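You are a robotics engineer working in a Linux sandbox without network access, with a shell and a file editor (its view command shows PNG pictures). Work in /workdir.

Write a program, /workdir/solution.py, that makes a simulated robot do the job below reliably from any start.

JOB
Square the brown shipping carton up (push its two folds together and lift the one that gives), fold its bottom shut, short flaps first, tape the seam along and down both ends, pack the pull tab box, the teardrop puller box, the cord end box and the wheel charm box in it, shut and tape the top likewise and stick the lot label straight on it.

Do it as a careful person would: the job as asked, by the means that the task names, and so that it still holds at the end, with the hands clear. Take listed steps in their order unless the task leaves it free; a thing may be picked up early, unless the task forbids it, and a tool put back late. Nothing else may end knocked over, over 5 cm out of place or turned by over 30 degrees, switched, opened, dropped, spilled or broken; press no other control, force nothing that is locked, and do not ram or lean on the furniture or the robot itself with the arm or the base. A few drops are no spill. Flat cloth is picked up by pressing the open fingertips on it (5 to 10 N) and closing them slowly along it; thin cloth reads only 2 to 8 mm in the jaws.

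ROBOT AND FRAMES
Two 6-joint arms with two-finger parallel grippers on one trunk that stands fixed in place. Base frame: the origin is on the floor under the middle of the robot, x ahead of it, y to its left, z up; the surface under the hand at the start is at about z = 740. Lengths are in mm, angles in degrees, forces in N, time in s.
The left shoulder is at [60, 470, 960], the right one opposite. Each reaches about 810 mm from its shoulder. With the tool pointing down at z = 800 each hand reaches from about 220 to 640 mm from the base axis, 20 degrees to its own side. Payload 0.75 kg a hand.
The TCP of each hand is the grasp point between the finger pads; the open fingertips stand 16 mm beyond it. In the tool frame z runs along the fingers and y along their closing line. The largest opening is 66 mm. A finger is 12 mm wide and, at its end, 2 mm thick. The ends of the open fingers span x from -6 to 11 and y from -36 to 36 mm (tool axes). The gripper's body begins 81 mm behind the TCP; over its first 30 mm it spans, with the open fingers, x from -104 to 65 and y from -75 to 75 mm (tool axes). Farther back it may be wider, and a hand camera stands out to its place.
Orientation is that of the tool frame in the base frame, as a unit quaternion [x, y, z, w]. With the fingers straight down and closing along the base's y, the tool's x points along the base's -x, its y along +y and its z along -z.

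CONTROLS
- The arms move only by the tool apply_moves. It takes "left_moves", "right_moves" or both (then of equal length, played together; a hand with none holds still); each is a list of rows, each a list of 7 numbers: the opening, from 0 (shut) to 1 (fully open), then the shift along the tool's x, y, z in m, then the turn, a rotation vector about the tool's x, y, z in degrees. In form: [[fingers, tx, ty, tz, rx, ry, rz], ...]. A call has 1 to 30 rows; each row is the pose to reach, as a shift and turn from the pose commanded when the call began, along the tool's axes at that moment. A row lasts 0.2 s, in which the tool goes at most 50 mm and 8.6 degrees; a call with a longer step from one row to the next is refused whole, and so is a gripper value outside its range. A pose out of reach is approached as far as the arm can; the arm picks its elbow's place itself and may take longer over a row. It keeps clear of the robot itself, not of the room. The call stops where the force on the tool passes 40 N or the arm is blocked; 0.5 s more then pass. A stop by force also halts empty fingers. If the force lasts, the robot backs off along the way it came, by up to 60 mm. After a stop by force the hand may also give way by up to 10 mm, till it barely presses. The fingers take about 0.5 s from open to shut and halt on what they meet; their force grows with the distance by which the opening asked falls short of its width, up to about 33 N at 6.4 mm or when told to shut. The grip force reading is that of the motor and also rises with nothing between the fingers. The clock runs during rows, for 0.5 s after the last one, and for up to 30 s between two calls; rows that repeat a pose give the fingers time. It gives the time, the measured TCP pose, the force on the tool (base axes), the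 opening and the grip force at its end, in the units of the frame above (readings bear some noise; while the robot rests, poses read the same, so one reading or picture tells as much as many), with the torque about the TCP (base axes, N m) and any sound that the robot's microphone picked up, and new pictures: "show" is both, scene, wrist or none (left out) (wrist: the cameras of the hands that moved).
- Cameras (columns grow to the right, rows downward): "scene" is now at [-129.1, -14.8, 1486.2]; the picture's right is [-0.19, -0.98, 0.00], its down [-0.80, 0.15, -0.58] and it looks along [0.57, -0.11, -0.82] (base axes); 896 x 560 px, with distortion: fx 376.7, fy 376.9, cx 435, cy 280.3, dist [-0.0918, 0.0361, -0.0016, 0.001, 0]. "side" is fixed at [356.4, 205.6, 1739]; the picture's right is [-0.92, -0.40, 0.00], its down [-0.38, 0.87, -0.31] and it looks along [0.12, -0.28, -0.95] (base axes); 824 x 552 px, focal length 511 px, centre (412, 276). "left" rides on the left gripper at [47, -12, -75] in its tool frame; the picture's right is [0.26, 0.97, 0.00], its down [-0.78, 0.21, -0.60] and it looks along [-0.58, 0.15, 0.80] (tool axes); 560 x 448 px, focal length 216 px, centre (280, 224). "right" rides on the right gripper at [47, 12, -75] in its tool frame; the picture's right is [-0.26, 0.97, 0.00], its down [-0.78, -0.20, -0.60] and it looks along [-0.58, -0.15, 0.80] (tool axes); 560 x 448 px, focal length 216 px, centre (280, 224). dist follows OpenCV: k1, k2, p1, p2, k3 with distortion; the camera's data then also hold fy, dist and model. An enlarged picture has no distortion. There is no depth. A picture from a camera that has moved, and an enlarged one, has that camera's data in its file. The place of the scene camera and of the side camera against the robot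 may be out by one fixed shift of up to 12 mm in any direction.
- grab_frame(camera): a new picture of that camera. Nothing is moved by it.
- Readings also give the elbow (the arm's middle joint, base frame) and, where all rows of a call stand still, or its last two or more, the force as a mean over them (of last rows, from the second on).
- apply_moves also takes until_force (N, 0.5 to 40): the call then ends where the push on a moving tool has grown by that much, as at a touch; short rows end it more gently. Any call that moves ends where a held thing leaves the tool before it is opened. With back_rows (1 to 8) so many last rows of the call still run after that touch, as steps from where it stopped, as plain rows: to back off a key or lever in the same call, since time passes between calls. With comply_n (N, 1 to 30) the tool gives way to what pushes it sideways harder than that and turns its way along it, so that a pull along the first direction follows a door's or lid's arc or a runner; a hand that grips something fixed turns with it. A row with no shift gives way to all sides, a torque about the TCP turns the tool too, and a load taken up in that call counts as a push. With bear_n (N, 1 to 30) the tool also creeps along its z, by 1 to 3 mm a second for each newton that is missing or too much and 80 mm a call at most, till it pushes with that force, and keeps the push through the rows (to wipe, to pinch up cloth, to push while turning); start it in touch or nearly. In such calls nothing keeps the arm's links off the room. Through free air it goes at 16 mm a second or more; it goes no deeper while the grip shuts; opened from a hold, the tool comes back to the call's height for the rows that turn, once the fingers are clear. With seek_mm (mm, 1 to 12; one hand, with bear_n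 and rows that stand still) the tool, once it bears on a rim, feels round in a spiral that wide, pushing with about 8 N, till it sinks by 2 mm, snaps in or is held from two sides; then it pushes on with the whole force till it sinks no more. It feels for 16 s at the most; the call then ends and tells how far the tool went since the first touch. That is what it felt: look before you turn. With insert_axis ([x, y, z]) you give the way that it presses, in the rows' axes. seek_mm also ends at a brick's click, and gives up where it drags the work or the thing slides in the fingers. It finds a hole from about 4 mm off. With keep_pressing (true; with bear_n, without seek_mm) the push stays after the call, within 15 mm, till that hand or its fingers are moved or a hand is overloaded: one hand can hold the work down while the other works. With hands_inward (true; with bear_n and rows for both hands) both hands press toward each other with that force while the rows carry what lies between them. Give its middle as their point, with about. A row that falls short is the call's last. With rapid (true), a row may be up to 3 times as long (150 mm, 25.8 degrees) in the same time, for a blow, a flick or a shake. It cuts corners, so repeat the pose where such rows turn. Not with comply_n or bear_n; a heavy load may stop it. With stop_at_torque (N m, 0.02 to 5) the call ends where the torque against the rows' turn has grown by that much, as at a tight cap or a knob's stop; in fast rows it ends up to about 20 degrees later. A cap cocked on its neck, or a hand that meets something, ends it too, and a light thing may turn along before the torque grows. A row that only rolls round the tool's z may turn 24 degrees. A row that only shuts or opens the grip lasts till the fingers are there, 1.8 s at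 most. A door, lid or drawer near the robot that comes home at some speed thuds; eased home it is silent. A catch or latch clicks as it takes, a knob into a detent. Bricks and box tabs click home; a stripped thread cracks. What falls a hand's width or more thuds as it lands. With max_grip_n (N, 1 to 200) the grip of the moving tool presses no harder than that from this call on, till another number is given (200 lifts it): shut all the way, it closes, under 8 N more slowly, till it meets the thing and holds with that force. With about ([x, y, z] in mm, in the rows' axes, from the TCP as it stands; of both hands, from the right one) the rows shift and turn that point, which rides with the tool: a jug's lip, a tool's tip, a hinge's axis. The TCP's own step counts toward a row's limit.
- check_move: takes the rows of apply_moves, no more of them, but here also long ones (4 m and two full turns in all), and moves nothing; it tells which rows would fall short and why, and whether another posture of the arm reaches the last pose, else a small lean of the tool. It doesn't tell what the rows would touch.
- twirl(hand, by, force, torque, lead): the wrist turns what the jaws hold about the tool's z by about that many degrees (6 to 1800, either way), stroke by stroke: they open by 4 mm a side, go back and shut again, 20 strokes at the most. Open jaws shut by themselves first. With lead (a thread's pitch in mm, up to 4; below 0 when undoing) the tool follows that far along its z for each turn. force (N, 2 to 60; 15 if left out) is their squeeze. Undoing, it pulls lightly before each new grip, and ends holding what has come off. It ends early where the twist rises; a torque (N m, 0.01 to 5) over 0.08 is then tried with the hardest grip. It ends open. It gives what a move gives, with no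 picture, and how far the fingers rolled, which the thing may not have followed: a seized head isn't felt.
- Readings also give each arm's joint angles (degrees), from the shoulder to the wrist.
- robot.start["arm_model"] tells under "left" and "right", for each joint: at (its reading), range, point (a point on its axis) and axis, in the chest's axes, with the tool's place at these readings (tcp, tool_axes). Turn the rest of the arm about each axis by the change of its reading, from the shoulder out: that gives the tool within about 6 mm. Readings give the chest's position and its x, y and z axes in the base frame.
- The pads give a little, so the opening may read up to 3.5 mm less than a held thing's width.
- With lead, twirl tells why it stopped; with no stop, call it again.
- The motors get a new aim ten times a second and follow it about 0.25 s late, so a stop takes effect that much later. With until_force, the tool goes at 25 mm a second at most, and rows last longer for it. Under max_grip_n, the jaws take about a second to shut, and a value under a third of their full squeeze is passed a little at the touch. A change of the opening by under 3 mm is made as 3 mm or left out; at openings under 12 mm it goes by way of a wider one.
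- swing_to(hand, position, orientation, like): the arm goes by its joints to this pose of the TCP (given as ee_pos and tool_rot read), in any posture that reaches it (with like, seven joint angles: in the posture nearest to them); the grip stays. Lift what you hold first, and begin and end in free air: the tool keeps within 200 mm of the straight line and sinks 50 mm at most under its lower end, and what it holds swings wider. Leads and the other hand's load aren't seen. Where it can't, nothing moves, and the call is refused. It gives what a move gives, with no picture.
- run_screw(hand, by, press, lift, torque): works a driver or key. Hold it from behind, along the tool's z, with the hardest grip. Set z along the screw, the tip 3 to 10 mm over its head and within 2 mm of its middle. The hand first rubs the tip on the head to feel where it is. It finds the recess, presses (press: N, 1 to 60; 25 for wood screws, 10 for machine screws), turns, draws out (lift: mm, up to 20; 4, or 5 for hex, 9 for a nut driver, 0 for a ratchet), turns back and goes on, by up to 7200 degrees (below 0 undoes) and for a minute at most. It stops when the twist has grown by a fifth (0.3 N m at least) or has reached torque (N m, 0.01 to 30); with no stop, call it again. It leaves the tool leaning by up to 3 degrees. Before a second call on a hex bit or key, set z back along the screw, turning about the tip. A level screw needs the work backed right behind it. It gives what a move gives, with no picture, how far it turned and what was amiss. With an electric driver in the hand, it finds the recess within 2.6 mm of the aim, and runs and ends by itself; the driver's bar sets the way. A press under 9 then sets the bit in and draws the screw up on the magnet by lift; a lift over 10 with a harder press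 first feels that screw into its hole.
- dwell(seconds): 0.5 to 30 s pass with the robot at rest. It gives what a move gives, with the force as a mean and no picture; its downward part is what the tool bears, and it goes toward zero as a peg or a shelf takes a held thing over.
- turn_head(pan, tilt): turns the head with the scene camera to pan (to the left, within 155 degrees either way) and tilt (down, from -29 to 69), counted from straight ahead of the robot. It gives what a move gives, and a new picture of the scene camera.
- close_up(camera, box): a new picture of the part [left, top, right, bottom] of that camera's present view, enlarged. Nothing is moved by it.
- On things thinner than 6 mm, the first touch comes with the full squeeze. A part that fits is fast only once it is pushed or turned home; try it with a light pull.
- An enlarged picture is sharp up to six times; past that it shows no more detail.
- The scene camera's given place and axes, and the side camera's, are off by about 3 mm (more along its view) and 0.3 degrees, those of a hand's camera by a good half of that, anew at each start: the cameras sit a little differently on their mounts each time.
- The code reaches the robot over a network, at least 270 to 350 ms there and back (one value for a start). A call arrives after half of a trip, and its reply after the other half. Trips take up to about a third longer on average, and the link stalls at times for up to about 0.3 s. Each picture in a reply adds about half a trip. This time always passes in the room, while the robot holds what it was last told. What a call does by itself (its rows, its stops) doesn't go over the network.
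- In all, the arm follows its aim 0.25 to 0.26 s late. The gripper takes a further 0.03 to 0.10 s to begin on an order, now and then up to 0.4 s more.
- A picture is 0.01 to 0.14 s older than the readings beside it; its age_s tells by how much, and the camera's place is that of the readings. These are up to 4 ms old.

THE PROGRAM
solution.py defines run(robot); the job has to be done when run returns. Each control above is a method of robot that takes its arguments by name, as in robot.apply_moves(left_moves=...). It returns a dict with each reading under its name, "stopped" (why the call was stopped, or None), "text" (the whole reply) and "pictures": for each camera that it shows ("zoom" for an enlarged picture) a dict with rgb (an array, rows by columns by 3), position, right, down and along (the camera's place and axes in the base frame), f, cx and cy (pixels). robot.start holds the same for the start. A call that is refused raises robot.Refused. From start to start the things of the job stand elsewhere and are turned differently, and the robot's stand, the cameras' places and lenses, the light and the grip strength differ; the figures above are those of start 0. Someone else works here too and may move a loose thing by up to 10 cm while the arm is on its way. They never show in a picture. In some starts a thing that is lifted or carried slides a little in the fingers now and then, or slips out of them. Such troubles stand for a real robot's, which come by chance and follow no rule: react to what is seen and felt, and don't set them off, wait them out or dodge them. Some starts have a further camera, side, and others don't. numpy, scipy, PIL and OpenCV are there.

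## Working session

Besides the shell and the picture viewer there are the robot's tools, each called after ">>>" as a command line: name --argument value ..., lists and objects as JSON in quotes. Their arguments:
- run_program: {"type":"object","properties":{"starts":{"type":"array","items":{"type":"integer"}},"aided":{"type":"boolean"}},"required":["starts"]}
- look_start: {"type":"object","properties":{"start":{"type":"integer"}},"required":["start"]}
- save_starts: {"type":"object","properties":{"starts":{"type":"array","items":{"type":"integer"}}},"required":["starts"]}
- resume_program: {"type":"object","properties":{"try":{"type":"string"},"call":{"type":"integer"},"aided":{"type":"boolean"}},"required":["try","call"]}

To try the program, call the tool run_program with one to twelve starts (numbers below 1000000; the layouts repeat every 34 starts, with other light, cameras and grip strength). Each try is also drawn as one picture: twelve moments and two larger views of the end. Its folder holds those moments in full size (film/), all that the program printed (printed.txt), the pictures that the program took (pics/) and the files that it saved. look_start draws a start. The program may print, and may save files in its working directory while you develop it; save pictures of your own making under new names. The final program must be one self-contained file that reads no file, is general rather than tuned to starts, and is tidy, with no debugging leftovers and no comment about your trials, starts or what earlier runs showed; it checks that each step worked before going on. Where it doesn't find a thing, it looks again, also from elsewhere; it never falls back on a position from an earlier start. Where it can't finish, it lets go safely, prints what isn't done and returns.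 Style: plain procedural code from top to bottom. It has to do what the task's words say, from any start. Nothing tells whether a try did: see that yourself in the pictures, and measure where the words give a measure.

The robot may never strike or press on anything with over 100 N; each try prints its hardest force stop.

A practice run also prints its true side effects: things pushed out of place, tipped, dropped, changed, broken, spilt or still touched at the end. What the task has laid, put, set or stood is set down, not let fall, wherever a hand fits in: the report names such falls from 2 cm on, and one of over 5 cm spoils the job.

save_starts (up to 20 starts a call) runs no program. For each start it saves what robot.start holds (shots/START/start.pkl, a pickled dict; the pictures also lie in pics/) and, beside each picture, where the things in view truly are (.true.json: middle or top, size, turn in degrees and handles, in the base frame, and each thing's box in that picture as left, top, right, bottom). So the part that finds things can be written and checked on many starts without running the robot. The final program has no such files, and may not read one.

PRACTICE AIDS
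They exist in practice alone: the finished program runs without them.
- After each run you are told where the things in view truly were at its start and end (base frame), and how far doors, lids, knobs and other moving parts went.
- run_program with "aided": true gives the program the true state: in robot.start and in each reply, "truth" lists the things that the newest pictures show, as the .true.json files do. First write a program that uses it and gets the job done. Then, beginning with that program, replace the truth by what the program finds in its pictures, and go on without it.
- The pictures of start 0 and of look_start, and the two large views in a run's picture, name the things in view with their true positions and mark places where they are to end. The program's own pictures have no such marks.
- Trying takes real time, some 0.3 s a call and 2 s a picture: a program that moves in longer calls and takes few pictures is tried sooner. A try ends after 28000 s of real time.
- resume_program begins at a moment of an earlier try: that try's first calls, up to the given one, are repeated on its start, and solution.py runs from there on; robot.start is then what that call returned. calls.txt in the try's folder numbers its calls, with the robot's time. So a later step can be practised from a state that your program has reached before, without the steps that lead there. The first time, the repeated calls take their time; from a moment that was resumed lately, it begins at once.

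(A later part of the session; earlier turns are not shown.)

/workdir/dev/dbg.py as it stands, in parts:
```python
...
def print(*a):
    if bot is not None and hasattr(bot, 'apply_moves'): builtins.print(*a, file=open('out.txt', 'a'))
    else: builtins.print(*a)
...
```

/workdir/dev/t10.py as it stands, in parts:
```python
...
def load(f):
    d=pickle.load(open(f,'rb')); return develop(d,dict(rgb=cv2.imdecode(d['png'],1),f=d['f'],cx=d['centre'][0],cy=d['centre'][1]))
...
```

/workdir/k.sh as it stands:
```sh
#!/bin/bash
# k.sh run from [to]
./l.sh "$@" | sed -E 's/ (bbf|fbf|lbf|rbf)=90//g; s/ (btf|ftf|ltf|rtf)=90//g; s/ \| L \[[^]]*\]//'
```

```bash
cd /workdir && cat dev/m2.py dev/dbg.py
```

```text
def job(robot):
    if 'STATES' in globals():
        resume(robot)
    else:
        MEM.update(side='side' in robot.start['pictures'], aided='truth' in robot.start)
        start_arms(robot)
        for h in HANDS:
            mount_eye(h, robot.start['pictures'][h])
            restart(h)
        rest(*HANDS)
        if not DRY:
            mount_eye('scene', bot.turn_head(pan=-7, tilt=52)['pictures']['scene'])
            calibrate()
        edges = table_edges()
        for name in ('tape gun', 'label', *BOXES):
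            find(name)
        home = seen['tape gun']
        attempt(park_gun)
        things, behind = gun_outlines() + [feeder_outline()], far_things()
        MEM.update(edges=edges, things=things, behind=behind, goal=squaring_pose(edges[0], things, behind), home=home)
        note('goal', MEM['goal'], seen['flat carton'], edges)
    edges, things, behind, goal, home = (MEM[k] for k in ('edges', 'things', 'behind', 'goal', 'home'))
    ahead = np.clip(edges[0] - 305, 0, 20)
    work = vec(378 + ahead, -88, 21)
    if stage('park'):
        park_boxes(goal, edges)
    if stage('square'):
        attempt(square_carton, goal, edges[0], things, behind)
    if stage('stand'):
        attempt(stand_carton_up, vec(385 + ahead, -45, 0))
    for end, top in (('b', BOTTOM), ('t', TOP)):
        if SKIP[0]: carton['top'] = TOP if top == TOP and SKIP[0] != 'flip' else BOTTOM
        if top == TOP:
            if stage('flip'):
                turn_over(vec(min(375 + ahead, seen['label'][0] - 192), 50, -2))
                rest('right')
            for name, place in zip(BOXES, PACKING):
                if stage('pack' + name[0]):
                    attempt(pack_box, name, *place)
            if stage('shift'):
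                shift_carton(FLAP, work)
                locate(FLAP)
        if stage('short' + end):
            fold_short_flaps(work + (top == BOTTOM) * vec(4, -12, 0))
        if stage('long' + end):
            fold_long_flaps()
        if stage('gun' + end):
            attempt(tape_up, home if top == TOP else seen['tape gun'], hands=['right'])
    if stage('label'):
        if seen['label'][1] < 105:
            shift_carton(0, vec(work[0], seen['label'][1] - 200, 21))
            rest('right')
        take_label()
    if stage('stick'):
        stick_label()
    if not DRY: snap('scene', 'end', on(0, 0, TOP), 400)


def run(robot):
    try:
        job(robot)
    except Done:
        pass
    except Trouble as trouble:
        import traceback
        print('TROUBLE', trouble, [f'{f.name}:{f.lineno}' for f in traceback.extract_tb(trouble.__traceback__)])
        if DRY: raise



# ---- debugging aids
import builtins, json
from PIL import Image
np.set_printoptions(precision=1, suppress=True, linewidth=200)
T = {}
MEM = {}; WARN=[0]
def print(*a):
    if bot is not None and hasattr(bot, 'apply_moves'): builtins.print(*a, file=open('out.txt', 'a'))
    else: builtins.print(*a)
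def rep(h, tag='', J=0):
    a = arm[h]
    print(f"{tag} t={latest['time']:.0f} {h[0]} aim {aim(h)} err {point(h)-aim(h)} rot {rotvec(a['facing']@a['R'].T)} F {a['force']} w {a['width']}" + (f" J {a['angles']}" if J else ''))
def dproj(c, P):
    d = np.atleast_2d(vec(P)) - c['position']; x = d@c['right']/(d@c['along']); y = d@c['down']/(d@c['along'])
    if c.get('dist') is not None:
        k1, k2, p1, p2, k3 = c['dist']; r2 = x*x+y*y; k = 1+r2*(k1+r2*(k2+r2*k3))
        x, y = x*k+2*p1*x*y+p2*(r2+2*x*x), y*k+p1*(r2+2*y*y)+2*p2*x*y
    return np.column_stack([c['cx']+c['f']*x, c['cy']+c.get('fy', c['f'])*y])
def dsave(p, name):
    Image.fromarray(p['rgb']).save(name+'.png')
    json.dump({k: (np.asarray(v).tolist()) for k, v in p.items() if k != 'rgb'}, open(name+'.json', 'w'))
def snap(cam, name, P=None, size=300):
    c = p = bot.grab_frame(camera=cam)['pictures'][cam]
    if P is not None:
        u, v = dproj(c, P)[0]; H, W = c['rgb'].shape[:2]; hw = min(W/2, c['f']*size/2/np.linalg.norm(vec(P)-c['position'])); hh = hw*H/W
        u = np.clip(u, hw, W-hw); v = np.clip(v, hh, H-hh)
        p = bot.close_up(camera=cam, box=[int(u-hw), int(v-hh), int(u+hw), int(v+hh)])['pictures']['zoom']
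    dsave(p, name); return p
def tru(*names, cams=('scene', 'side')):
    T.clear()
    for c in cams:
        if c=='side' and not MEM.get('side'): continue
        for t in bot.grab_frame(camera=c).get('truth') or []: T[t['name'].replace('brown shipping carton', 'C')] = t
    for n, t in T.items():
        if any(k in n for k in names): print('   ', n, {k: v for k, v in t.items() if k in ('centre', 'top', 'yaw', 'tilt', 'now', 'foot_top_z')})
    return T
def angs(tag='', cams=('side',)):
    tru(cams=cams)
    print('  ', tag, ' '.join(f"{''.join(w[0] for w in n.split()[1:])}={t['now']:.0f}" for n, t in sorted(T.items()) if 'now' in t and abs(t['now']) > 1.5), '|', ' '.join(f"{n} {t.get('centre', t.get('top'))} y{t['yaw']} t{t.get('tilt')}" for n, t in T.items() if n in ('C', 'C inside')))
def flat_truth():
    t = tru()['C inside']; C = rz(t['yaw']+90); c = vec(t['top'][0], t['top'][1], 0)+C@vec(40, 0, 0)
    return C, (lambda x, y, z: c+C@vec(x, y, z))
import pickle, zlib, base64
SKIP=[None]
def resume(robot):
    global bot
    STATE=min(STATES,key=lambda s:abs(s['time']-robot.start['time'])); st=pickle.loads(zlib.decompress(base64.b64decode(STATE['blob'])))
    bot=robot; arm.update(st['arm']); eyes.update(st['eyes']); seen.update(st['seen']); carton.update(st['carton']); gun.update(st['gun']); MEM.update(st['mem']); SKIP[0]=STATE['name']
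    take_readings(robot.start)
def mark(name):
    take_readings(bot.dwell(seconds=.5))
    blob=base64.b64encode(zlib.compress(pickle.dumps(dict(arm=arm,eyes=eyes,seen=seen,carton=carton,gun=gun,mem=MEM)))).decode()
    open('marks.txt', 'a').write(name+' '+json.dumps(dict(time=latest['time'],name=name,blob=blob))+'\n')
class Done(Exception): pass
def stage(name):
    if SKIP[0] is not None:
        if SKIP[0]!=name: return False
        SKIP[0]=None
    elif name==globals().get('UNTIL'): raise Done
    else: mark(name)
    note('--',name); return True


def others(cams=('side','scene')):
    tru(cams=cams)
    for n,t in T.items():
        if not n.startswith('C ') and not n.endswith('box') and 'label' not in n and 'leaflet' not in n: print('     ',n,{k:v for k,v in t.items() if k not in('name','box')})
def gun_true(zguess):
    """true gun pose (origin, axes) from truth"""
    g=tru()['red tape gun']; c=vec(g['centre']); d=unit(vec(g['handles'][0])-c)
    u=unit(UP-d*(UP@d)); v=np.cross(d,u); al=np.clip(cosd(g['tilt'])/u[2],-1,1)
    z=max((al*u+s*np.sqrt(1-al*al)*v for s in(1,-1)),key=lambda z:z@zguess)
    a=np.degrees(np.arctan2(-17.5,-93.7)); x=rot(-a*z)@d
    return c,np.column_stack([x,np.cross(z,x),z])
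ROLLER=vec(141.5,-50.5,0)
def gun_calib():
    a=arm['right']; c,G=gun_true(-a['facing'][:,2])
    a['contact']=a['facing'].T@(c+G@ROLLER-a['at']); Q=(G@DOWN).T@a['facing']
    print('  gun roller in hand',a['contact'],'rot',rotvec(Q),'true roller',c+G@ROLLER); return Q
def carton_true():
    """centre and axes (x along length left->right wall, y front->back wall, z bottom->top) of the erected carton"""
    tru(); X=Z=None; pts=[]
    A=lambda n,k='axis': vec(T[n][k])
    print('   T',{n[2:]:(t.get('pivot'),t.get('axis'),t.get('now')) for n,t in T.items() if n.startswith('C ') and 'pivot' in t}, T.get('C'), T.get('C inside'))
def carton_pose(show=True):
    """true centre and axes of the squared carton: X toward the left wall, Y toward the back wall, Z toward its top"""
    tru(); rows=[];
    loc={'left bottom flap':(-112,0,-42),'right bottom flap':(112,0,-42),'left top flap':(-112,0,42),'right top flap':(112,0,42),'front bottom flap':(0,-76,-46),'back bottom flap':(0,77,-46),'front top flap':(0,-76,46),'back top flap':(0,77,46)}
    A=[];B=[]
    for n,l in loc.items():
        if 'C '+n in T: A.append(l); B.append(T['C '+n]['pivot'])
    for n,l in {'C':(0,-76,0),'C back wall':(0,77,0),'C left wall':(-112,0,0),'C right wall':(112,0,0)}.items():
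        if n in T: A.append(l); B.append(T[n]['centre'])
    if len(A)<3 or np.linalg.matrix_rank(vec(A)-A[0],5)<2: return vec(*carton['centre'][:2],0),rz(carton['yaw']+90)
    A=vec(A)*[-1,1,1];B=vec(B); r,e=Rotation.align_vectors(B-B.mean(0),A-A.mean(0)); F=r.as_matrix(); c=B.mean(0)-F@A.mean(0)
    if show: builtins.print('   carton',c,'X',np.round(F[:,0],2).tolist(),'Z',np.round(F[:,2],2).tolist(),f'n{len(A)} e{e/len(A)**.5:.1f}',' '.join(f"{''.join(w[0] for w in n.split()[1:])}={t['now']:.0f}" for n, t in sorted(T.items()) if 'now' in t and abs(t['now']) > 1.5),file=open('out.txt','a'))
    return c,F
_take=take_readings
def take_readings(reply):
    for l in reply.get('text','').split('\n'):
        if l and not l.startswith(('time:','left_','right_','chest','head','left joints allow','right joints allow','picture','truth')) and 'stops so far' not in l: print('   >>',l[:260])
    return _take(reply)
_command_for=command_for
def command_for(h,p,R,push):
    r=_command_for(h,p,R,push); q=arm[h]['q']; lo,hi=arm[h]['range']
    if (q[2]<30 or (q-lo).min()<3 or (hi-q).min()<3) and latest['time']!=WARN[0]: WARN[0]=latest['time']; print('   !! limit',h,p,q)
    return r

def kframe(show=True):
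    """work frame of the standing carton: s along the seam (leftward), c across (away), z true height"""
    c,F=carton_pose(show); s=F[:,0]*np.sign(F[1,0]); s=unit([s[0],s[1],0]); K=np.column_stack([s,np.cross(s,UP),UP])
    return K,(lambda *v: vec(c[0],c[1],0)+K@vec(*v))
DRY=False; EXPECT=None
def expect(c,X,Z):
    global EXPECT
    EXPECT=vec(c),np.column_stack([unit(X),np.cross(unit(Z),unit(X)),unit(Z)])
AIDED=[True]
def check(tag):
    if DRY or not MEM['aided']: return
    c,F=carton_pose(False); K=np.column_stack([carton['s'],carton['c'],UP]); sx=F[:,0]*np.sign(F[:,0]@carton['s'])
    d=K.T@(c-carton['centre']); fl=' '.join(f"{''.join(w[0] for w in n.split()[1:])}={t['now']:.0f}" for n, t in sorted(T.items()) if 'now' in t and abs(t['now']) > 1.5 and n.split()[1:]!=['back','wall'])
    x=''
    if arm['right']['load']>2 and 'red tape gun' in T:
        g,G=gun_true(-arm['right']['facing'][:,2]); x=f"roller {K.T@(g+G@ROLLER-vec(c[0],c[1],0))} a {np.degrees(np.arctan2(-G[2,0],-G[:,0]@K[:,0])):.0f}"
    print(f"{tag:9s} t={latest['time']:.0f} d {d} yaw {np.degrees(np.arctan2(-sx[0],sx[1]))-carton['yaw']:.1f} tilt {np.degrees(np.arccos(np.abs(F[2]).max())):.0f} {fl} | L {K.T@(point('left')-aim('left'))} R {K.T@(point('right')-aim('right'))}",x)
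MARKS=()
def see():
    c,F=carton_pose(False); sx=F[:,0]*np.sign(F[1,0]); return stand_at(c,np.degrees(np.arctan2(-sx[0],sx[1])))
def note(*a): print(f"[{latest['time']:.0f}]",*[np.round(x,1) if isinstance(x,(float,np.floating)) else np.round(vec(x),1) if isinstance(x,(list,tuple)) else x for x in a])
NV=[0]
def noteview(tag,view,mask,parts,pose,share,guess=None):
    if tag=='carton' and MEM.get('aided'): tru(); view['truth']=dict(T,guess=guess,pose=pose,parts=parts)
    NV[0]+=1; name=f'{tag}{NV[0]:02d}'; note(name,pose,'share %.2f'%share); im=view['rgb'].copy(); e=rim(view,mask,parts)
    if len(e):
        for p,g in zip(e,gaps(view,e,parts)): cv2.circle(im,tuple(map(int,p)),2,(0,255,0) if abs(g)<2.5 else (255,0,255) if g>0 else (0,0,255),-1)
    Image.fromarray(im).save(name+'.png'); keepview(name,view)
def keepview(name,view):
    import pickle; pickle.dump({**{k:view[k] for k in('camera','position','axes','f','centre')},'png':cv2.imencode('.png',view['rgb'])[1],'truth':dict(view.get('truth',{}))},open(name+'.pkl','wb'))
def flat_report(tag,goal=None):
    if DRY or not MEM['aided']: return
    tru(cams=('scene',)); t=T.get('C'); w=T['C left wall']['now'] if 'C left wall' in T else 180-T['C back wall']['now'] if 'C back wall' in T else None
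    note(tag,'true',t and (t['centre'],t['yaw']+90,t.get('tilt')).__repr__(),'wall',w,'goal',goal,'L',point('left')-aim('left'),'R',point('right')-aim('right'))
def box_report(tag,name,*poses):
    if DRY or not MEM['aided']: return
    tru(cams=('left','scene')); t=T.get(name); a=arm['left']
    if not t: return note(tag,name,'unseen')
    x=[vec(*(p[:2]-t['centre'][:2]),upper_side(p[2]-t['yaw'])) for p in poses]
    if a['holds']: x+=['in hand',a['facing'].T@(vec(t['centre'])-point('left')),'tilt',t.get('tilt'),'w',a['width']]
    note(tag,name[:5],*x)
def gun_report():
    if DRY or not MEM['aided']: return
    a=arm['right']; tru(cams=('scene','right'))
    if 'red tape gun' not in T: return
    c,G=gun_true(-a['facing'][:,2]); note('  gun true roller',a['facing'].T@(c+G@ROLLER-a['at']),'rot',rotvec(a['facing'].T@G@DOWN),'seen',in_hand(ROLLER_ON_GUN,gun['slip']))
def label_report(tag):
    if DRY or not MEM['aided']: return
    tru(cams=('scene','left')); K=np.column_stack([carton['s'],carton['c'],UP]); t=T.get('lot label')
    if t: note(tag,K.T@(vec(t['centre'])-carton['centre']),'yaw',upper_side(t['yaw']-carton['yaw']),t['tilt'],t['foot_top_z'],'w',arm['left']['width'])
import traceback
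_send=send
def send(rows,**o):
    w=' '.join(f'{f.name}:{f.lineno}' for f in traceback.extract_stack() if f.filename==send.__code__.co_filename and f.name not in('run','job','both','go','move','send','attempt','<module>'))
    try: return _send(rows,**o)
    finally:
        if not DRY: open('log.txt','a').write(f"{latest['time']:.0f} {w} "+' | '.join(f"{h[0]} {aim(h).round()} e{point(h)-aim(h)} r{rotvec(arm[h]['facing']@arm[h]['R'].T).round()} F{arm[h]['force'].round()} w{arm[h]['width']} q{arm[h]['angles'].round()}" for h in rows).replace('. ',' ').replace('.]',']').replace('  ',' ').replace('  ',' ').replace('[ ','[')+'\n')
# ---- end of aids
```

```bash
cd /workdir && cat dev/vision.py dev/find.py
```

```text
# ---------------------------------------------------------------- pictures

eyes = {}


def mount_eye(camera, picture):
    """Notes a camera's lens and its place: on its hand, or in the base frame for the scene camera."""
    p, R = arm[camera]['read'] if camera in arm else (np.zeros(3), np.eye(3))
    eyes[camera] = dict(camera=camera, position=R.T @ (vec(picture['position']) - p), f=picture['f'],
                        axes=R.T @ np.column_stack([picture[k] for k in ('right', 'down', 'along')]),
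                        centre=vec(picture['cx'], picture['cy']), size=vec(picture['rgb'].shape[1::-1]))


def project(view, points):
    local = (vec(points) - view['position']) @ view['axes']
    return local[:, :2] / np.maximum(local[:, 2:], 20) * view['f'] + view['centre']


def cast(view, pixels, z):
    """Where the lines of sight through these pixels meet the level z."""
    rays = np.column_stack([(pixels - view['centre']) / view['f'], np.ones(len(pixels))]) @ view['axes'].T
    return view['position'] + rays * ((z - view['position'][2]) / np.minimum(rays[:, 2], -.01))[:, None]


def look(camera, points, margin=25):
    """An enlarged picture round these points (margin in mm), with its hues and the camera's true pose."""
    view = dict(eyes[camera])
    if camera in arm:
        p, R = arm[camera]['at'], arm[camera]['facing']
        view.update(position=p + R @ view['position'], axes=R @ view['axes'])
    pixels = project(view, points)
    margin *= view['f'] / np.linalg.norm(np.mean(points, 0) - view['position'])
    box = np.r_[np.clip(pixels.min(0) - margin, 0, view['size'] - 40), np.clip(pixels.max(0) + margin, 40, view['size'])]
    return develop(view, bot.close_up(camera=camera, box=[int(v) for v in box])['pictures']['zoom'])


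def develop(view, picture):
    rgb = cv2.GaussianBlur(picture['rgb'].astype(np.float32), (0, 0), 1) + 4
    r, g, b = np.moveaxis(rgb, 2, 0)
    view.update(f=picture['f'], centre=vec(picture['cx'], picture['cy']), red=np.log(r / g), warm=np.log(g / b),
                light=rgb.mean(2), brown=r - b, white=np.log(b))
    view['rgb'] = picture['rgb']  # dbg
    return view


def hue(view, name):
    """The pixels that show card (taped or not), or one of the plain colours."""
    red, warm, light = view['red'], view['warm'], view['light']
    return {'card': (red > .04) & (red < .6) & (warm > .2) & (red < warm + .05) & (light > 35),
            'orange': (red > .2) & (warm > .62) & (red < warm - .2),
            'yellow': (red > -.08) & (red < .27) & (warm > .72),
            'green': (red < -.4) & (warm > .2),
            'red': (red > .55) & (warm < .5),
            'pink': (red > .2) & (red > warm + .1) & (light > 22),
            'grey': (np.abs(red + .07) < .1) & (np.abs(warm - .07) < .13) & (light > 60)}[name]


def morph(mask, how, size):
    return cv2.morphologyEx(mask.astype(np.uint8), how, cv2.getStructuringElement(cv2.MORPH_ELLIPSE, (int(size) | 1,) * 2)) > 0


def block(xs, ys, zs):
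    return vec([(x, y, z) for x in xs for y in ys for z in zs])


def disc(x, y, radius, zs):
    return vec([(x + radius * cosd(a), y + radius * sind(a), z) for a in range(0, 360, 15) for z in zs])


def at(pose, points):
    """Points shifted and turned by a pose (x, y, yaw)."""
    return vec(points) @ rz(pose[2]).T + [pose[0], pose[1], 0]


def placed(pose, parts):
    return [at(pose, part) for part in parts]


def cover(view, parts):
    """The pixels that these convex parts would cover."""
    mask = np.zeros(view['light'].shape, np.uint8)
    for part in parts:
        cv2.fillConvexPoly(mask, cv2.convexHull(np.clip(project(view, part), -5000, 5000).astype(np.int32)), 1)
    return mask > 0


def outlines(mask, least=150):
    """The outlines of a mask's patches, largest first."""
    tidy = morph(morph(mask, cv2.MORPH_OPEN, 3), cv2.MORPH_CLOSE, 5)
    found = cv2.findContours(tidy.astype(np.uint8), cv2.RETR_EXTERNAL, cv2.CHAIN_APPROX_NONE)[0]
    return [c[:, 0] for c in sorted(found, key=cv2.contourArea, reverse=True) if cv2.contourArea(c) > least]


def patches(view, mask, z):
    """The mask's patches as rectangles on the level z: (x, y, yaw of the long side, length, width)."""
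    found = []
    for line in outlines(mask):
        centre, sides, yaw = cv2.minAreaRect(cast(view, line + .5, z)[:, :2].astype(np.float32))
        found.append(vec(*centre, yaw + 90 * (sides[0] < sides[1]), max(sides), min(sides)))
    return found


def rim(view, mask, parts):
    """Edge pixels of the mask's patches that lie mostly on these parts, without those next to the dark robot."""
    expected = cover(view, parts)
    found = [np.zeros((0, 2), int)]
    if (mask & expected).sum() > 200:
        hidden = morph(~mask & (view['light'] < .62 * np.median(view['light'][mask & expected])), cv2.MORPH_OPEN, 13)
        hidden = morph(hidden, cv2.MORPH_DILATE, 11)
        hidden[:3], hidden[-3:], hidden[:, :3], hidden[:, -3:] = True, True, True, True
        for line in outlines(mask):
            patch = cv2.fillPoly(np.zeros(mask.shape, np.uint8), [line], 1) > 0
            if (patch & expected).sum() > .35 * min(patch.sum(), expected.sum()):
                found.append(line[~hidden[line[:, 1], line[:, 0]]])
    return np.vstack(found)[::4] + .5


def gaps(view, edge, parts):
    """How far (about in mm) each edge pixel lies outside the silhouette of these convex parts."""
    each = []
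    for part in parts:
        pixels = project(view, part)
        hull = pixels[cv2.convexHull(pixels.astype(np.float32), returnPoints=False)[:, 0]]
        normal = (np.roll(hull, -1, 0) - hull)[:, ::-1] * [1, -1]
        normal /= np.linalg.norm(normal, axis=1, keepdims=True) + 1e-9
        each.append((edge @ normal.T - (hull * normal).sum(1)).max(1))
    return (np.min(each, 0) + .5) * np.linalg.norm(parts[0][0] - view['position']) / view['f']


def fit(misses, guess, spread, scales=(20, 12, 12, 8, 6, 4, 3, 2, 2, 1.5, 1, 1, 1, 1)):
    """Least squares that heeds outliers less and less, and stays within about spread of the guess."""
    x, spread = vec(guess), vec(spread)
    for scale in scales:
        r = misses(x)
        J = np.column_stack([(misses(x + d) - r) * 1000 for d in np.eye(len(x)) / 1000])
        weight = .12 / (scale ** 2 + r ** 2)
        x = x - np.linalg.solve(J.T @ (J * weight[:, None]) + np.diag(spread ** -2), J.T @ (weight * r) + (x - guess) / spread ** 2)
    return x


def overhead(view, image, pose, z, radius, scale):
    """The image as seen from above on the level z: a square round the pose, with its columns along the pose's x."""
    lens = vec([view['f'], 0, view['centre'][0] - .5], [0, view['f'], view['centre'][1] - .5], [0, 0, 1])
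    plane = np.column_stack([scale * rz(pose[2])[:, :2], at(pose, [-radius, -radius, z]) - view['position']])
    return cv2.warpPerspective(image.astype(np.float32), lens @ view['axes'].T @ plane, (int(2 * radius / scale) + 1,) * 2,
                               flags=cv2.INTER_LINEAR | cv2.WARP_INVERSE_MAP, borderMode=cv2.BORDER_REPLICATE)


def bright_rectangle(view, image, size, z, near, reach, scale, yaws):
    """The pose within reach at which a level rectangle is brighter than its surroundings on all four sides, and how clearly."""
    soft = cv2.GaussianBlur(image.astype(np.float32), (0, 0), max(scale, 1) * view['f'] / np.linalg.norm(vec(*near[:2], z) - view['position']))
    a, b = np.round(vec(size) / 2 / scale).astype(int)
    rim_width = max(a, b) + 2
    radius = reach + rim_width * scale
    best = None, -1
    for yaw in yaws:
        dy, dx = np.gradient(overhead(view, soft, (*near[:2], yaw), z, radius, scale), scale)
        steep = np.hypot(dx, dy) + .02 / scale
        ends, sides = cv2.blur(dx / steep, (1, 2 * b - 3)), cv2.blur(dy / steep, (2 * a - 3, 1))
        edges = vec([np.roll(ends, a, 1), -np.roll(ends, -a, 1), np.roll(sides, b, 0), -np.roll(sides, -b, 0)])
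        score = (edges.min(0) + edges.mean(0) / 2)[rim_width:-rim_width, rim_width:-rim_width] / 1.5
        j, i = np.unravel_index(score.argmax(), score.shape)
        if score[j, i] > best[1]:
            best = vec(*at((*near[:2], yaw), [i * scale - reach, j * scale - reach, 0])[:2], yaw), score[j, i]
    return best


# ---------------------------------------------------------------- finding things

BOXES = {'pull tab box': 'yellow', 'teardrop puller box': 'green', 'cord end box': None, 'wheel charm box': 'red'}
BOX_HEIGHT, LABEL_LEVEL = 34, 815
RESTS = {'left': vec(240, 520, 1040), 'right': vec(240, -520, 1040)}

# The flat carton: x across its folds, y to the left; its upper layer bulges a little.
FLAT_CARTON = [np.column_stack([part[:, :2], np.interp(part[:, 1], [-260, -40, 110], [751.2, 752, 744.2])]) for part in (
    block((-45.5, 45.5), (-260.7, -40, 110.5), [0]), block((-117.2, 117.2), (-257.3, -40, 106), [0]),
    block((-120.7, 120.7), (-257.3, -43), [0]))] + [block((-120.7, 120.7), (-107, 106), [743.6])]

# The red parts of the tape gun, x from its handle to its roller.
GUN_HUB, GUN_HANDLE = disc(37.5, 9, 36.5, [793]), block((-150, -22), (-28.3, -8.6), (754, 781))

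seen = {}


def square(near, reach):
    return block((near[0] - reach, near[0] + reach), (near[1] - reach, near[1] + reach), (TABLE, TABLE + 60))


def upper_side(yaw):
    return (yaw + 90) % 180 - 90


def card(view, parts):
    """The pixels of bare card, without the table's tint beside it."""
    mask = hue(view, 'card') & (view['warm'] < .62)
    inside = mask & cover(view, parts)
    return mask & (view['brown'] > .55 * np.median(view['brown'][inside])) if inside.any() else mask


def outline_pose(view, mask, parts_at, guess, spread):
    """The pose that puts the silhouette of parts_at(pose) on the mask's edge, and the share of the edge that agrees."""
    edge = rim(view, mask, parts_at(guess))
    if len(edge) < 30:
        return guess, 0
    pose = fit(lambda x: gaps(view, edge, parts_at(x)), guess, spread)
    return pose, np.mean(np.abs(gaps(view, edge, parts_at(pose))) < 2.5)


def shifted(pose, x, y):
    return vec(*at(pose, [x, y, 0])[:2], pose[2])


def spot_flat_carton(view, near, reach):
    solid = morph(morph(hue(view, 'card') & (view['warm'] < .62), cv2.MORPH_CLOSE, 5), cv2.MORPH_OPEN, view['f'] / 25)
    guesses = [shifted((x, y, upper_side(yaw + 90)), 0, 75) for x, y, yaw, length, width in patches(view, solid, TABLE + 8)
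               if 320 < length < 470 and 200 < width < 330]
    for guess in guesses + [near] * (len(near) == 3):
        mask = card(view, placed(guess, FLAT_CARTON))
        pose, share = outline_pose(view, mask, lambda x: placed(x, FLAT_CARTON), guess, [50, 50, 20])
        if share > .5:
            return pose


def spot_gun(view, near, reach):
    red = hue(view, 'red')
    found = patches(view, red, TABLE + 45)
    guesses = [shifted((*hub[:2], np.degrees(np.arctan2(*(hub - handle)[1::-1])) - 12), -38, -9)
               for hub in found if 55 < hub[4] <= hub[3] < 100
               for handle in found if 90 < handle[3] < 190 and handle[4] < 65 and 100 < np.linalg.norm(handle[:2] - hub[:2]) < 165]
    for guess in guesses + [near] * (len(near) == 3):
        pose, share = outline_pose(view, red, lambda x: placed(x, [GUN_HUB, GUN_HANDLE]), guess, [30, 30, 15])
        if share > .5:
            return pose


def spot_rectangle(view, size, z, near, reach, yaws):
    pose, clear = bright_rectangle(view, view['white'], size, z, near, reach, 2, yaws)
    if clear > .4:
        pose, clear = bright_rectangle(view, view['white'], size, z, pose, 5, .5, pose[2] + np.arange(-4, 4.1, .5))
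        return pose if clear > .4 else None


def spot_label(view, near, reach):
    return spot_rectangle(view, (114, 76), LABEL_LEVEL, near, reach, range(-60, 61, 4))


def spot_box(view, near, reach, colour):
    """A coloured box is told by its colour and placed by its label; the white one by its top or its label."""
    if colour:
        tries = [((77, 39), patch, 24) for patch in patches(view, hue(view, colour), TABLE + 22)
                 if 70 < patch[3] < 140 and 40 < patch[4] < 110]
    else:
        tries = [((90, 52), near, reach), ((77, 39), near, reach)]
        coloured = [cv2.convexHull(line) for other in filter(None, BOXES.values()) for line in outlines(hue(view, other))]
        cv2.fillPoly(view['white'], [hull for hull in coloured if len(view['white']) ** 2 / 4 > cv2.contourArea(hull)], 3.5)
        stroke = 4 * view['f'] / np.linalg.norm(vec(*near[:2], TABLE) - view['position'])
        view['white'] = cv2.morphologyEx(view['white'], cv2.MORPH_CLOSE, np.ones((int(stroke) | 1,) * 2))
    for size, place, reach in tries:
        pose = spot_rectangle(view, size, TABLE + BOX_HEIGHT, place, reach, range(0, 180, 4))
        if pose is not None:
            return pose


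# For each thing: how to spot it, its radius, and the middle and reach of the part of the table where it belongs.
THINGS = {'flat carton': (spot_flat_carton, 290, (450, -150), 200), 'tape gun': (spot_gun, 190, (480, -500), 200),
          'label': (spot_label, 80, (600, 120), 240),
          **{name: (partial(spot_box, colour=colour), 65, (420, 200), 300) for name, colour in BOXES.items()}}


def rest(*hands):
    hands = [h for h in hands if np.linalg.norm(aim(h) - RESTS[h]) > 30]
    if hands:
        move(**{h: [to(vec(*aim(h)[:2], max(aim(h)[2], 1000)))] for h in hands})
        move(**{h: via(h, RESTS[h], DOWN) for h in hands})


def gaze(h, p, target, roll=0):
    """Way points that take a hand to p with its camera on the target."""
    return via(h, p, axes(target - p, np.cross(UP, p - arm[h]['shoulder'])) @ rz(roll) @ ry(22)) + [to()]


def glance(name, camera, near):
    """The pose of a thing in a close view of the place near, or None."""
    spot, radius = THINGS[name][:2]
    return None if near is None else spot(look(camera, square(near, radius), 10), near, 16)


def find(name, hand=None):
    """The pose (x, y, yaw) of a thing on the table: where it was, elsewhere, with the arms out of the way, or from a hand."""
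    spot, radius, home, reach = THINGS[name]
    free = [h for h in HANDS if not arm[h]['holds'] and not arm[h]['push'].any()]

    def still(camera):
        pose = glance(name, camera, seen.get(name))
        return pose if pose is not None and moved(seen[name], pose) < 15 else None

    def anywhere(camera):
        return glance(name, camera, spot(look(camera, square(home, reach + radius / 2), 0), home, reach))

    def sightings():
        yield from map(still, [hand, 'scene'] if hand else ['scene'])
        note('search', name)
        rest(*free)
        yield still('scene')
        yield anywhere('scene')
        for h in sorted(free, key=lambda h: abs(RESTS[h][1] - home[1])):
            go(h, gaze(h, (RESTS[h] + vec(*home, 1060)) / 2, vec(*home, TABLE)))
            pose = anywhere(h)
            rest(h)
            yield pose

    for pose in sightings():
        if pose is not None:
            seen[name] = pose
            return pose
    raise Trouble(f'the {name} was not found')


def moved(was, now):
    """About how far, in mm, a thing has moved between two poses."""
    return np.hypot(np.linalg.norm(now[:2] - was[:2]), upper_side(now[2] - was[2]))


def hover(name, h, place_over, g=1):
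    """Takes a hand to place_over(pose of a thing), until the thing is seen to stay there. Gives its pose."""
    pose, stayed = find(name), False
    for _ in range(4):
        p, R = place_over(pose)
        level = max(aim(h)[2], p[2] + 40)
        go(h, to(vec(*aim(h)[:2], level)))
        go(h, via(h, vec(*p[:2], min(level, max(p[2] + 40, 950))), R, g) + [to(p), to()])
        if not stayed:
            was, pose = pose, find(name, h)
            stayed = moved(was, pose) < 12
        if stayed and np.linalg.norm(aim(h) - p) < 1:
            return pose
    raise Trouble(f'the {name} does not stay in its place')


def see_carton(parts_at, spread, *guesses):
    """The opened carton's pose and shape from its silhouette: near one of the guesses, or else all round the best."""
    view = look('scene', np.vstack([part for guess in guesses for part in parts_at(guess)]), 120)
    mask = hue(view, 'card')
    edge = rim(view, mask, [part for guess in guesses for part in parts_at(guess)])

    def fitted(start):
        near = edge[np.abs(gaps(view, edge, parts_at(start))) < 30]
        shape = fit(lambda x: gaps(view, near, parts_at(x)), start, spread, (12, 8, 6, 4, 3, 2, 2, 1.5, 1.5, 1.5))
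        whole = len(outlines(cover(view, parts_at(start)))[0]) / 4
        return np.sum(np.abs(gaps(view, edge, parts_at(shape))) < 2.5) / whole, shape, start

    support, shape, guess = max(map(fitted, guesses), key=lambda found: found[0])
    if support < .5:
        others = [fitted(guess + np.r_[shift, 0]) for shift in block(*[range(-80, 81, 40)] * 2, (-18, 0, 18))]
        support, shape, _ = max([(support + .1, shape, guess)] + others, key=lambda found: found[0])
    noteview('carton', view, mask, parts_at(shape), shape, support, guess)
    require(support > .4, 'the carton does not look as it should')
    return shape


def table_edges():
    """The x of the table's front edge and the y of its left edge."""
    view = look('scene', block((170, 750), (-400, 620), [TABLE]), 0)
    top = overhead(view, np.log(view['light']), (450, 150, 0), TABLE, 450, 3)
    ahead = np.percentile(top[:210, :140], 85, axis=0)
    front = 3 * np.flatnonzero((ahead < np.median(ahead[-30:]) - .4) | (np.arange(140) < 73))[-1] + 3
    bare = overhead(view, (view['warm'] < .3) & (view['light'] > 55), (450, 150, 0), TABLE, 450, 3)
    return front, 310 + 3 * np.r_[bare[204:274, front // 3 + 20:front // 3 + 110].mean(1) < .4, True].argmax()


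# ---------------------------------------------------------------- calibration

# Places and rolls from which each hand's camera views the flat carton.
VIEWS = {'left': [(280, 70, 990, 20), (380, 30, 940, 30), (440, 30, 940, 50), (460, 80, 930, -40), (340, 170, 910, -50),
                  (410, 100, 990, -130), (450, 30, 1020, -160)],
         'right': [(280, -480, 950, -40), (440, -340, 1010, -110), (330, -300, 990, -110), (370, -260, 970, -30),
                   (400, -340, 920, 60), (410, -280, 930, 90), (380, -360, 980, 140)]}

# Unknowns: the carton's pose; each camera's shift and turn on its mount; each arm's joint offsets and shift.
UNKNOWNS = {'scene': slice(3, 9), 'left': slice(9, 24), 'right': slice(24, 39)}
SPREADS = np.r_[[50] * 3, [7] * 3, [.3] * 3, ([1.7] * 3 + [.17] * 3 + [3] * 6 + [6] * 3) * 2]


def sighting(camera, pose):
    """The flat carton's edge in a new picture, and the arm's readings with it."""
    parts = placed(pose, FLAT_CARTON)
    view = look(camera, at(pose, block((-122, 122), (-260, 110), [TABLE + 6])), 50)
    shot = dict(camera=camera, f=view['f'], centre=view['centre'], edge=rim(view, card(view, parts), parts))
    if camera in arm:
        shot.update(read=arm[camera]['read'], q=vec(latest[camera + '_joint angles'])[JOINTS])
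    return shot


def sighting_gaps(shots, x):
    parts, each = placed(x[:3], FLAT_CARTON), []
    for shot in shots:
        camera, error = shot['camera'], x[UNKNOWNS[shot['camera']]]
        p, R = np.zeros(3), np.eye(3)
        if camera in arm:
            (p0, R0, _, _), (p1, R1, _, _) = forward(camera, shot['q']), forward(camera, shot['q'] + error[6:12])
            p, R = shot['read'][0] + p1 - p0 + error[12:], R1 @ R0.T @ shot['read'][1]
        view = dict(shot, position=p + R @ (eyes[camera]['position'] + error[:3]), axes=R @ rot(error[3:6]) @ eyes[camera]['axes'])
        each.append(gaps(view, shot['edge'], parts))
    return each


def calibrate():
    """Brings both arms and all cameras into one frame by viewing the flat carton from many sides."""
    for _ in range(3):
        pose = find('flat carton')
        shots = [sighting('scene', pose)]
        for places in zip(*VIEWS.values()):
            move(*[gaze(h, vec(place[:3]), at(pose, [0, -75, TABLE]), place[3]) for h, place in zip(HANDS, places)])
            shots += [sighting(h, pose) for h in HANDS]
        rest(*HANDS)
        if moved(pose, find('flat carton')) > 2:
            continue
        shots = [shot for shot in shots if len(shot['edge']) > 30]
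        x = fit(lambda x: np.concatenate(sighting_gaps(shots, x)), np.r_[pose, np.zeros(36)], SPREADS,
                (20, 12, 12, 8, 6, 4, 3, 2, 2, 1.5) + (1,) * 10)
        good = [shot['camera'] for shot, gap in zip(shots, sighting_gaps(shots, x)) if np.median(np.abs(gap)) < 1.5]
        note('calibrated', x, [np.median(np.abs(gap)) for gap in sighting_gaps(shots, x)])
        if 'scene' in good and all(good.count(h) >= 5 for h in HANDS):
            break
    else:
        raise Trouble('the arms and cameras could not be calibrated')
    for camera, eye in eyes.items():
        error = x[UNKNOWNS[camera]]
        eye.update(position=eye['position'] + error[:3], axes=rot(error[3:6]) @ eye['axes'])
        if camera in arm:
            arm[camera].update(offset=error[6:12], shift=error[12:])
    take_readings(dict(latest))
    for h in HANDS:
        restart(h)
    seen['flat carton'] = x[:3]
```

```bash
cd /workdir && cat l.sh; ./k.sh 075_start9 0 | tail -30; tail -12 runs/075_start9/log.txt | cut -c1-260; ls runs/075_start9 runs/075_start9/film
```

```text
#!/bin/bash
# l.sh run from to : out.txt between two stage names, compact
sed -n "/-- $2/,/-- ${3:-zzz}/p" /workdir/runs/$1/out.txt | grep -v -e 'hover' -e ' above' -e '^  *[-0-9]' -e calibr -e '\] carton[0-9]' | sed -e 's/  */ /g' -e 's/\[ /[/g' -e 's/ 8[0-9][0-9]\.[0-9]*\] yaw/] yaw/' -e 's/ 7[0-9][0-9]\.[0-9]*\] yaw/] yaw/' -e 's/ tilt 0//' -e 's/ [lr]w=[89][0-9]//g' -e 's/; the commanded.*//' -e 's/(the readings.*//' | cut -c1-${CUT:-170}
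147 park_boxes:1704 park_box:1693 l [290 375 860] e[0.3 -1.3 1 ] r[-0 -0 -0] F[-0 1 -8] w65.7 q[36 0 131 -18 62 136]
152 park_boxes:1704 park_box:1689 take_box:1639 hover:861 l [290 375 870] e[0.4 -1.7 1 ] r[-0 -0 -0] F[-1 0 -8] w65.7 q[36 -1 130 -18 64 135]
160 park_boxes:1704 park_box:1689 take_box:1639 hover:862 l [512 175 830] e[-0.1 -0.1 -0.7] r[-0 0 -0] F[3 -2 4] w65.7 q[27 37 80 20 52 -62]
166 park_boxes:1704 park_box:1689 take_box:1645 l [515 161 814] e[0.1 -0.3 0.9] r[-0 -0 0] F[14 -6 -5] w62.5 q[28 40 77 20 52 -56]
170 park_boxes:1704 let_go:1448 l [512 176 1000] e[-0.2 0.2 2.1] r[-0 0 -0] F[1 -2 -6] w65.5 q[27 29 59 16 80 -48] | r [238 -521 1094] e[-0.1 -0.7 -0.2] r[-0 0 0] F[-4 1 -6] w65.7 q[-15 -32 113 -0 100 -15]
176 park_boxes:1704 park_box:1689 take_box:1639 hover:861 l [512 176 1002] e[0.1 -0.4 2.1] r[-0 -0 -0] F[8 -4 -0] w65.5 q[27 29 59 16 80 -49]
178 park_boxes:1704 park_box:1689 take_box:1639 hover:862 l [512 176 830] e[0.3 -0.6 0.2] r[0 -0 -0] F[2 -0 3] w65.5 q[27 37 80 19 53 -62]
184 park_boxes:1704 park_box:1689 take_box:1645 l [516 160 814] e[-1 -0.3 0.3] r[-0 0 0] F[12 -7 -4] w65.4 q[28 40 76 20 53 -57]
187 park_boxes:1704 let_go:1448 l [513 175 1000] e[1 0.8 2.5] r[0 -0 0] F[0 -1 -5] w65.5 q[27 29 58 16 80 -49] | r [240 -523 1150] e[0.7 -0.1 0.3] r[-0 0 0] F[-3 1 -4] w65.7 q[-15 -29 100 -1 110 -15]
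193 park_boxes:1704 park_box:1689 take_box:1639 hover:861 l [514 176 1003] e[-0.2 0.3 1.3] r[-0 -0 0] F[16 -8 3] w65.5 q[27 29 59 16 80 -49]
195 park_boxes:1704 park_box:1689 take_box:1639 hover:862 l [512 176 830] e[0.4 0.2 -0.3] r[0 0 -0] F[3 -1 4] w65.5 q[27 37 79 20 53 -62]
201 park_boxes:1704 park_box:1689 take_box:1645 l [525 152 809] e[0.6 0.5 1.4] r[-0 -0 0] F[16 -8 -3] w65.5 q[29 42 74 19 51 -59]
runs/075_start9:
calls.txt
film
film.png
log.txt
marks.txt
out.txt
pics
printed.txt
solution.py

runs/075_start9/film:
00_0s.png
01_18s.png
02_38s.png
03_58s.png
04_80s.png
05_98s.png
06_110s.png
07_126s.png
08_137s.png
09_159s.png
10_180s.png
11_201s.png
```

```bash
cd /workdir && ./k.sh 075_start6 0 | tail -42 | cut -c1-200; tail -12 runs/075_start6/log.txt | cut -c1-260
```

```text
651 tape_up:1301 tape_seam:1267 tape_wall:1240 r [423 -199 911] e[-3.6 9.7 4.8] r[3 1 -1] F[3 -2 -7] w27.8 q[40 -13 134 -143 31 -7]
658 tape_up:1301 tape_seam:1269 l [359 -29 913] e[-3.3 3.2 -1.6] r[1 -0 -1] F[-3 3 18] w32.2 q[57 30 76 7 48 -17] | r [414 -175 927] e[2.5 -1.5 1.4] r[-0 -1 0] F[-7 -8 -5] w21.8 q[46 -12 130 -131 33 -40]
662 tape_up:1301 tape_seam:1271 r [412 -170 921] e[0.5 1.9 4.3] r[1 0 -0] F[-3 -6 4] w21.8 q[48 -11 129 -127 34 -43]
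668 tape_up:1301 tape_seam:1273 r [378 -84 921] e[-0.6 5 4.3] r[2 1 -0] F[-1 -8 6] w21.8 q[63 -2 119 -111 46 -54]
672 tape_up:1301 tape_seam:1276 l [407 -6 913] e[7.7 9.9 0.1] r[4 -4 -0] F[-5 4 29] w29.9 q[38 45 56 46 76 -94]
677 tape_up:1301 tape_seam:1280 r [357 -28 921] e[-3.6 -6.1 -3.9] r[-1 1 -1] F[-0 -11 4] w22.9 q[79 20 91 -95 60 -98]
681 tape_up:1301 tape_seam:1280 r [345 2 921] e[-7.3 -3.7 -10.5] r[-1 2 -0] F[-1 -13 2] w23.2 q[84 35 71 -90 65 -119]
685 tape_up:1301 tape_seam:1280 r [338 21 921] e[-8.1 -4.2 -11.2] r[-0 3 -0] F[0 -17 1] w23.2 q[85 41 63 -89 67 -124]
689 tape_up:1301 tape_seam:1280 r [330 39 921] e[-6.8 5.2 -10.6] r[2 2 -0] F[-0 -20 -4] w22.0 q[86 46 53 -89 68 -126]
693 tape_up:1301 tape_seam:1282 r [329 43 901] e[3.7 4.5 6.6] r[1 -2 0] F[0 -24 -4] w22.0 q[87 55 43 -92 70 -136]
699 tape_up:1301 tape_seam:1284 l [415 3 914] e[-0.7 -0.1 1.1] r[-0 -0 -0] F[11 -8 -3] w29.9 q[39 45 55 45 76 -94] | r [335 40 884] e[4.6 3 7.8] r[0 -2 0] F[0 23 -8] w22.0 q[87 55 47 -94 69 -133]
703 let_go:1440 put_gun_down:1216 r [282 160 1009] e[-1.1 2 6 ] r[0 -2 1] F[1 11 -8] w22.0 q[87 54 52 -97 68 -126]
```

```bash
cd /workdir && tail -25 runs/075_start9/out.txt | cut -c1-330; cat runs/075_start9/printed.txt | tail -5 | cut -c1-400; echo; tail -22 runs/075_start6/out.txt | cut -c1-300
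```

```text
[9] search flat carton
[59] calibrated [413.2 -77.   18.1   1.6   3.9  -1.2   0.2  -0.1  -0.1   1.7   0.9  -2.1   0.2  -0.    0.    0.5   0.    0.1  -0.5  -1.9  -3.5  -3.2   0.9   1.1   1.8   1.    3.4   0.1   0.2   0.   -1.   -0.1  -0.1
   3.5   0.7   1.4   2.   -3.9  -0.8] [0.7 0.9 0.6 0.5 0.4 1.1 0.4 1.1 0.3 1.1 0.5 0.7 0.5 1.4 0.3]
[70] search tape gun
[70] search label
[70] search pull tab box
[70] search teardrop puller box
[70] search cord end box
[70] search wheel charm box
[103] goal [475.  -75.    2.2] [413.2 -77.   18.1] [237. 520.]
[106] -- park
[117] hover pull  [-2.3 -0.8  0. ] [0.8 0.4 0. ]
[126] lifted pull  in hand [13.2  0.3 -6.5] tilt 8 w 54.3
[136] above pull  in hand [13.6  2.4 -6.1] tilt 14 w 54.3
[144] parked pull  [3. 1. 0.]
[160] hover cord  [-2.8 -1.5  0.5] [ 1.1 -1.   0.5]
   >> stopped in row 2 (left hand): the force on the tool passed its limit at 48 N (the readings are from after the stop); the commanded pose is now the measured one
Trying again, as stopped in row 2 (left hand): the force on the tool passed its limit at 48 N (the readings are from after the stop); the commanded pose is now the measured one.
[178] hover cord  [-2.9 -1.3  0.5] [ 1.1 -1.   0.5]
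   >> stopped in row 2 (left hand): the force on the tool passed its limit at 46 N (the readings are from after the stop); the commanded pose is now the measured one
Trying again, as stopped in row 2 (left hand): the force on the tool passed its limit at 46 N (the readings are from after the stop); the commanded pose is now the measured one.
[195] hover cord  [-2.9 -1.3  0.5] [ 1.1 -0.8  0.5]
   >> stopped in row 2 (left hand): the force on the tool passed its limit at 40 N (the readings are from after the stop); the commanded pose is now the measured one
TROUBLE stopped in row 2 (left hand): the force on the tool passed its limit at 40 N (the readings are from after the stop); the commanded pose is now the measured one ['run:1901', 'job:1866', 'park_boxes:1704', 'attempt:1457', 'park_box:1689', 'take_box:1645', 'go:293', 'move:289', 'send:526', 'send:253']

wall-14   t=647 d [ -0.6   2.9 861.2] yaw -0.4 tilt 0 bbf=90 fbf=90 lbf=90 lw=89 rbf=90 | L [ 3.6 -2.  -1.8] R [ 5.2 -1.3 -1.8] roller [-123.8   -3.4  892.2] a 92
[647]    F 4.7 w 27.8 pry -18.5
   >> heard: rip
wall2     t=651 d [ -0.7   3.  861.2] yaw -0.4 tilt 0 bbf=90 fbf=90 lbf=90 lw=89 rbf=90 | L [ 3.6 -2.  -1.8] R [10.4  0.1  4.8] roller [-118.7    2.7  914.3] a 93
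[651]    F 4.0 w 27.8 pry -18.5
over      t=658 d [  0.    2.9 861.6] yaw -0.5 tilt 0 bbf=90 fbf=90 lbf=90 lw=89 rbf=90 | L [ 4.2 -2.  -1.6] R [-2.3  1.8  1.4] roller [-104.     0.9  923.5] a 90
edge      t=662 d [ -0.2   2.8 861.1] yaw -0.6 tilt 0 bbf=90 fbf=90 lbf=90 lw=89 rbf=90 | L [ 4.  -2.  -1.8] R [1.6 1.2 4.3] roller [-90.2   5.4 920.6] a 91
   >> heard: rip, rip
half      t=672 d [ -0.3   3.3 861.2] yaw -0.3 tilt 0 bbf=90 fbf=90 lbf=90 lw=89 rbf=90 | L [ 6.5 10.7  0.1] R [5.1 1.5 4. ] roller [  8.6  -0.4 920.1] a 93
   >> heard: rip
s60       t=677 d [ -0.1   3.6 861.2] yaw -0.4 tilt 0 bbf=90 fbf=90 lbf=90 lw=89 rbf=90 | L [ 6.5 10.9  0.2] R [-4.4 -5.5 -3.9] roller [ 35.9  -0.4 920.7] a 56
   >> heard: rip
s92       t=681 d [ -0.2   3.8 861.2] yaw -0.5 tilt 0 bbf=90 fbf=90 lbf=90 lw=89 rbf=90 | L [ 6.5 10.9  0.2] R [ -0.8  -8.1 -10.5] roller [ 69.3  -4.6 921. ] a 40
   >> heard: rip
s112      t=685 d [ -0.2   3.8 861.2] yaw -0.5 tilt 0 bbf=90 fbf=90 lbf=90 lw=89 rbf=90 | L [ 6.5 10.9  0.2] R [ -0.9  -9.1 -11.2] roller [ 89.9  -4.5 920. ] a 38
   >> heard: rip
s132      t=689 d [ -0.2   3.7 861.3] yaw -0.5 tilt 0 bbf=90 btf=2 fbf=90 lbf=90 lw=89 rbf=90 | L [ 6.5 10.9  0.3] R [  7.3  -4.4 -10.6] roller [141.1  -0.2 901.6] a 48
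beyond    t=693 d [ -0.2   3.7 861.3] yaw -0.5 tilt 0 bbf=90 btf=2 fbf=90 lbf=90 lw=89 rbf=90 | L [ 6.5 10.9  0.3] R [2.8 5.1 6.6] roller [137.4   8.4 900.7] a 38
   >> stopped in row 3 (right hand): the force on the tool passed its limit at 40 N (the readings are from after the stop); the commanded pose is now the measured one
Trying again, as stopped in row 3 (right hand): the force on the tool passed its limit at 40 N (the readings are from after the stop); the commanded pose is now the measured one.
   >> stopped in row 3 (right hand): the force on the tool passed its limit at 40 N (the readings are from after the stop); the commanded pose is now the measured one
TROUBLE stopped in row 3 (right hand): the force on the tool passed its limit at 40 N (the readings are from after the stop); the commanded pose is now the measured one ['run:1901', 'job:1888', 'attempt:1462', 'let_go:1440', 'put_gun_down:1216', 'go:293', 'move:289', 'send:526', 'send:253']
```

View /workdir/runs/075_start9/film/11_201s.png

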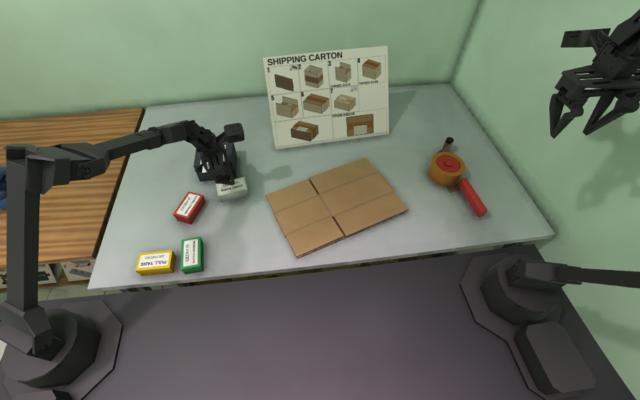

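```bash
cd /workdir && python3 - <<'P'
import json,glob
for f in glob.glob('shots/9/pics/*scene*.true.json')+glob.glob('shots/9/*scene*.true.json'):
    for t in json.load(open(f)) if isinstance(json.load(open(f)),list) else json.load(open(f))['things']:
        if not t['name'].startswith('brown'): print({k:v for k,v in t.items() if k!='box'})
P
ls runs/075_start9/pics | tail -8; tail -12 runs/075_start9/calls.txt | cut -c1-200
```

```text
{'name': 'pull tab box', 'centre': [322.0, 144.0, 757.0], 'size': [90.0, 52.0, 34.0], 'yaw': -37.0, 'tilt': 0, 'foot_top_z': [740.0, 774.0]}
{'name': 'teardrop puller box', 'centre': [300.0, 264.0, 757.0], 'size': [90.0, 52.0, 34.0], 'yaw': -175.0, 'tilt': 0, 'foot_top_z': [740.0, 774.0]}
{'name': 'cord end box', 'centre': [518.0, 163.0, 757.0], 'size': [90.0, 52.0, 34.0], 'yaw': 101.0, 'tilt': 0, 'foot_top_z': [740.0, 774.0]}
{'name': 'wheel charm box', 'centre': [463.0, 288.0, 757.0], 'size': [90.0, 52.0, 34.0], 'yaw': 156.0, 'tilt': 0, 'foot_top_z': [740.0, 774.0]}
{'name': 'lot label', 'centre': [604.0, 215.0, 815.0], 'size': [76.0, 114.0, 0.0], 'yaw': -90.0, 'tilt': 0, 'foot_top_z': [814.0, 816.0]}
{'name': 'label feeder', 'centre': [630.0, 215.0, 777.0], 'size': [120.0, 118.0, 75.0], 'yaw': -90.0, 'tilt': 0, 'foot_top_z': [740.0, 815.0]}
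144_zoom.json
144_zoom.png
147_zoom.json
147_zoom.png
148_left.json
148_left.png
149_scene.json
149_scene.png
118 188.2 s swing_to
119 189.2 s swing_to
120 189.6 s close_up
121 191.0 s close_up
122 192.7 s apply_moves
123 195.1 s apply_moves
124 195.4 s close_up
125 196.1 s grab_frame
126 196.6 s grab_frame
127 198.4 s apply_moves
128 199.6 s swing_to
129 200.7 s swing_to
```

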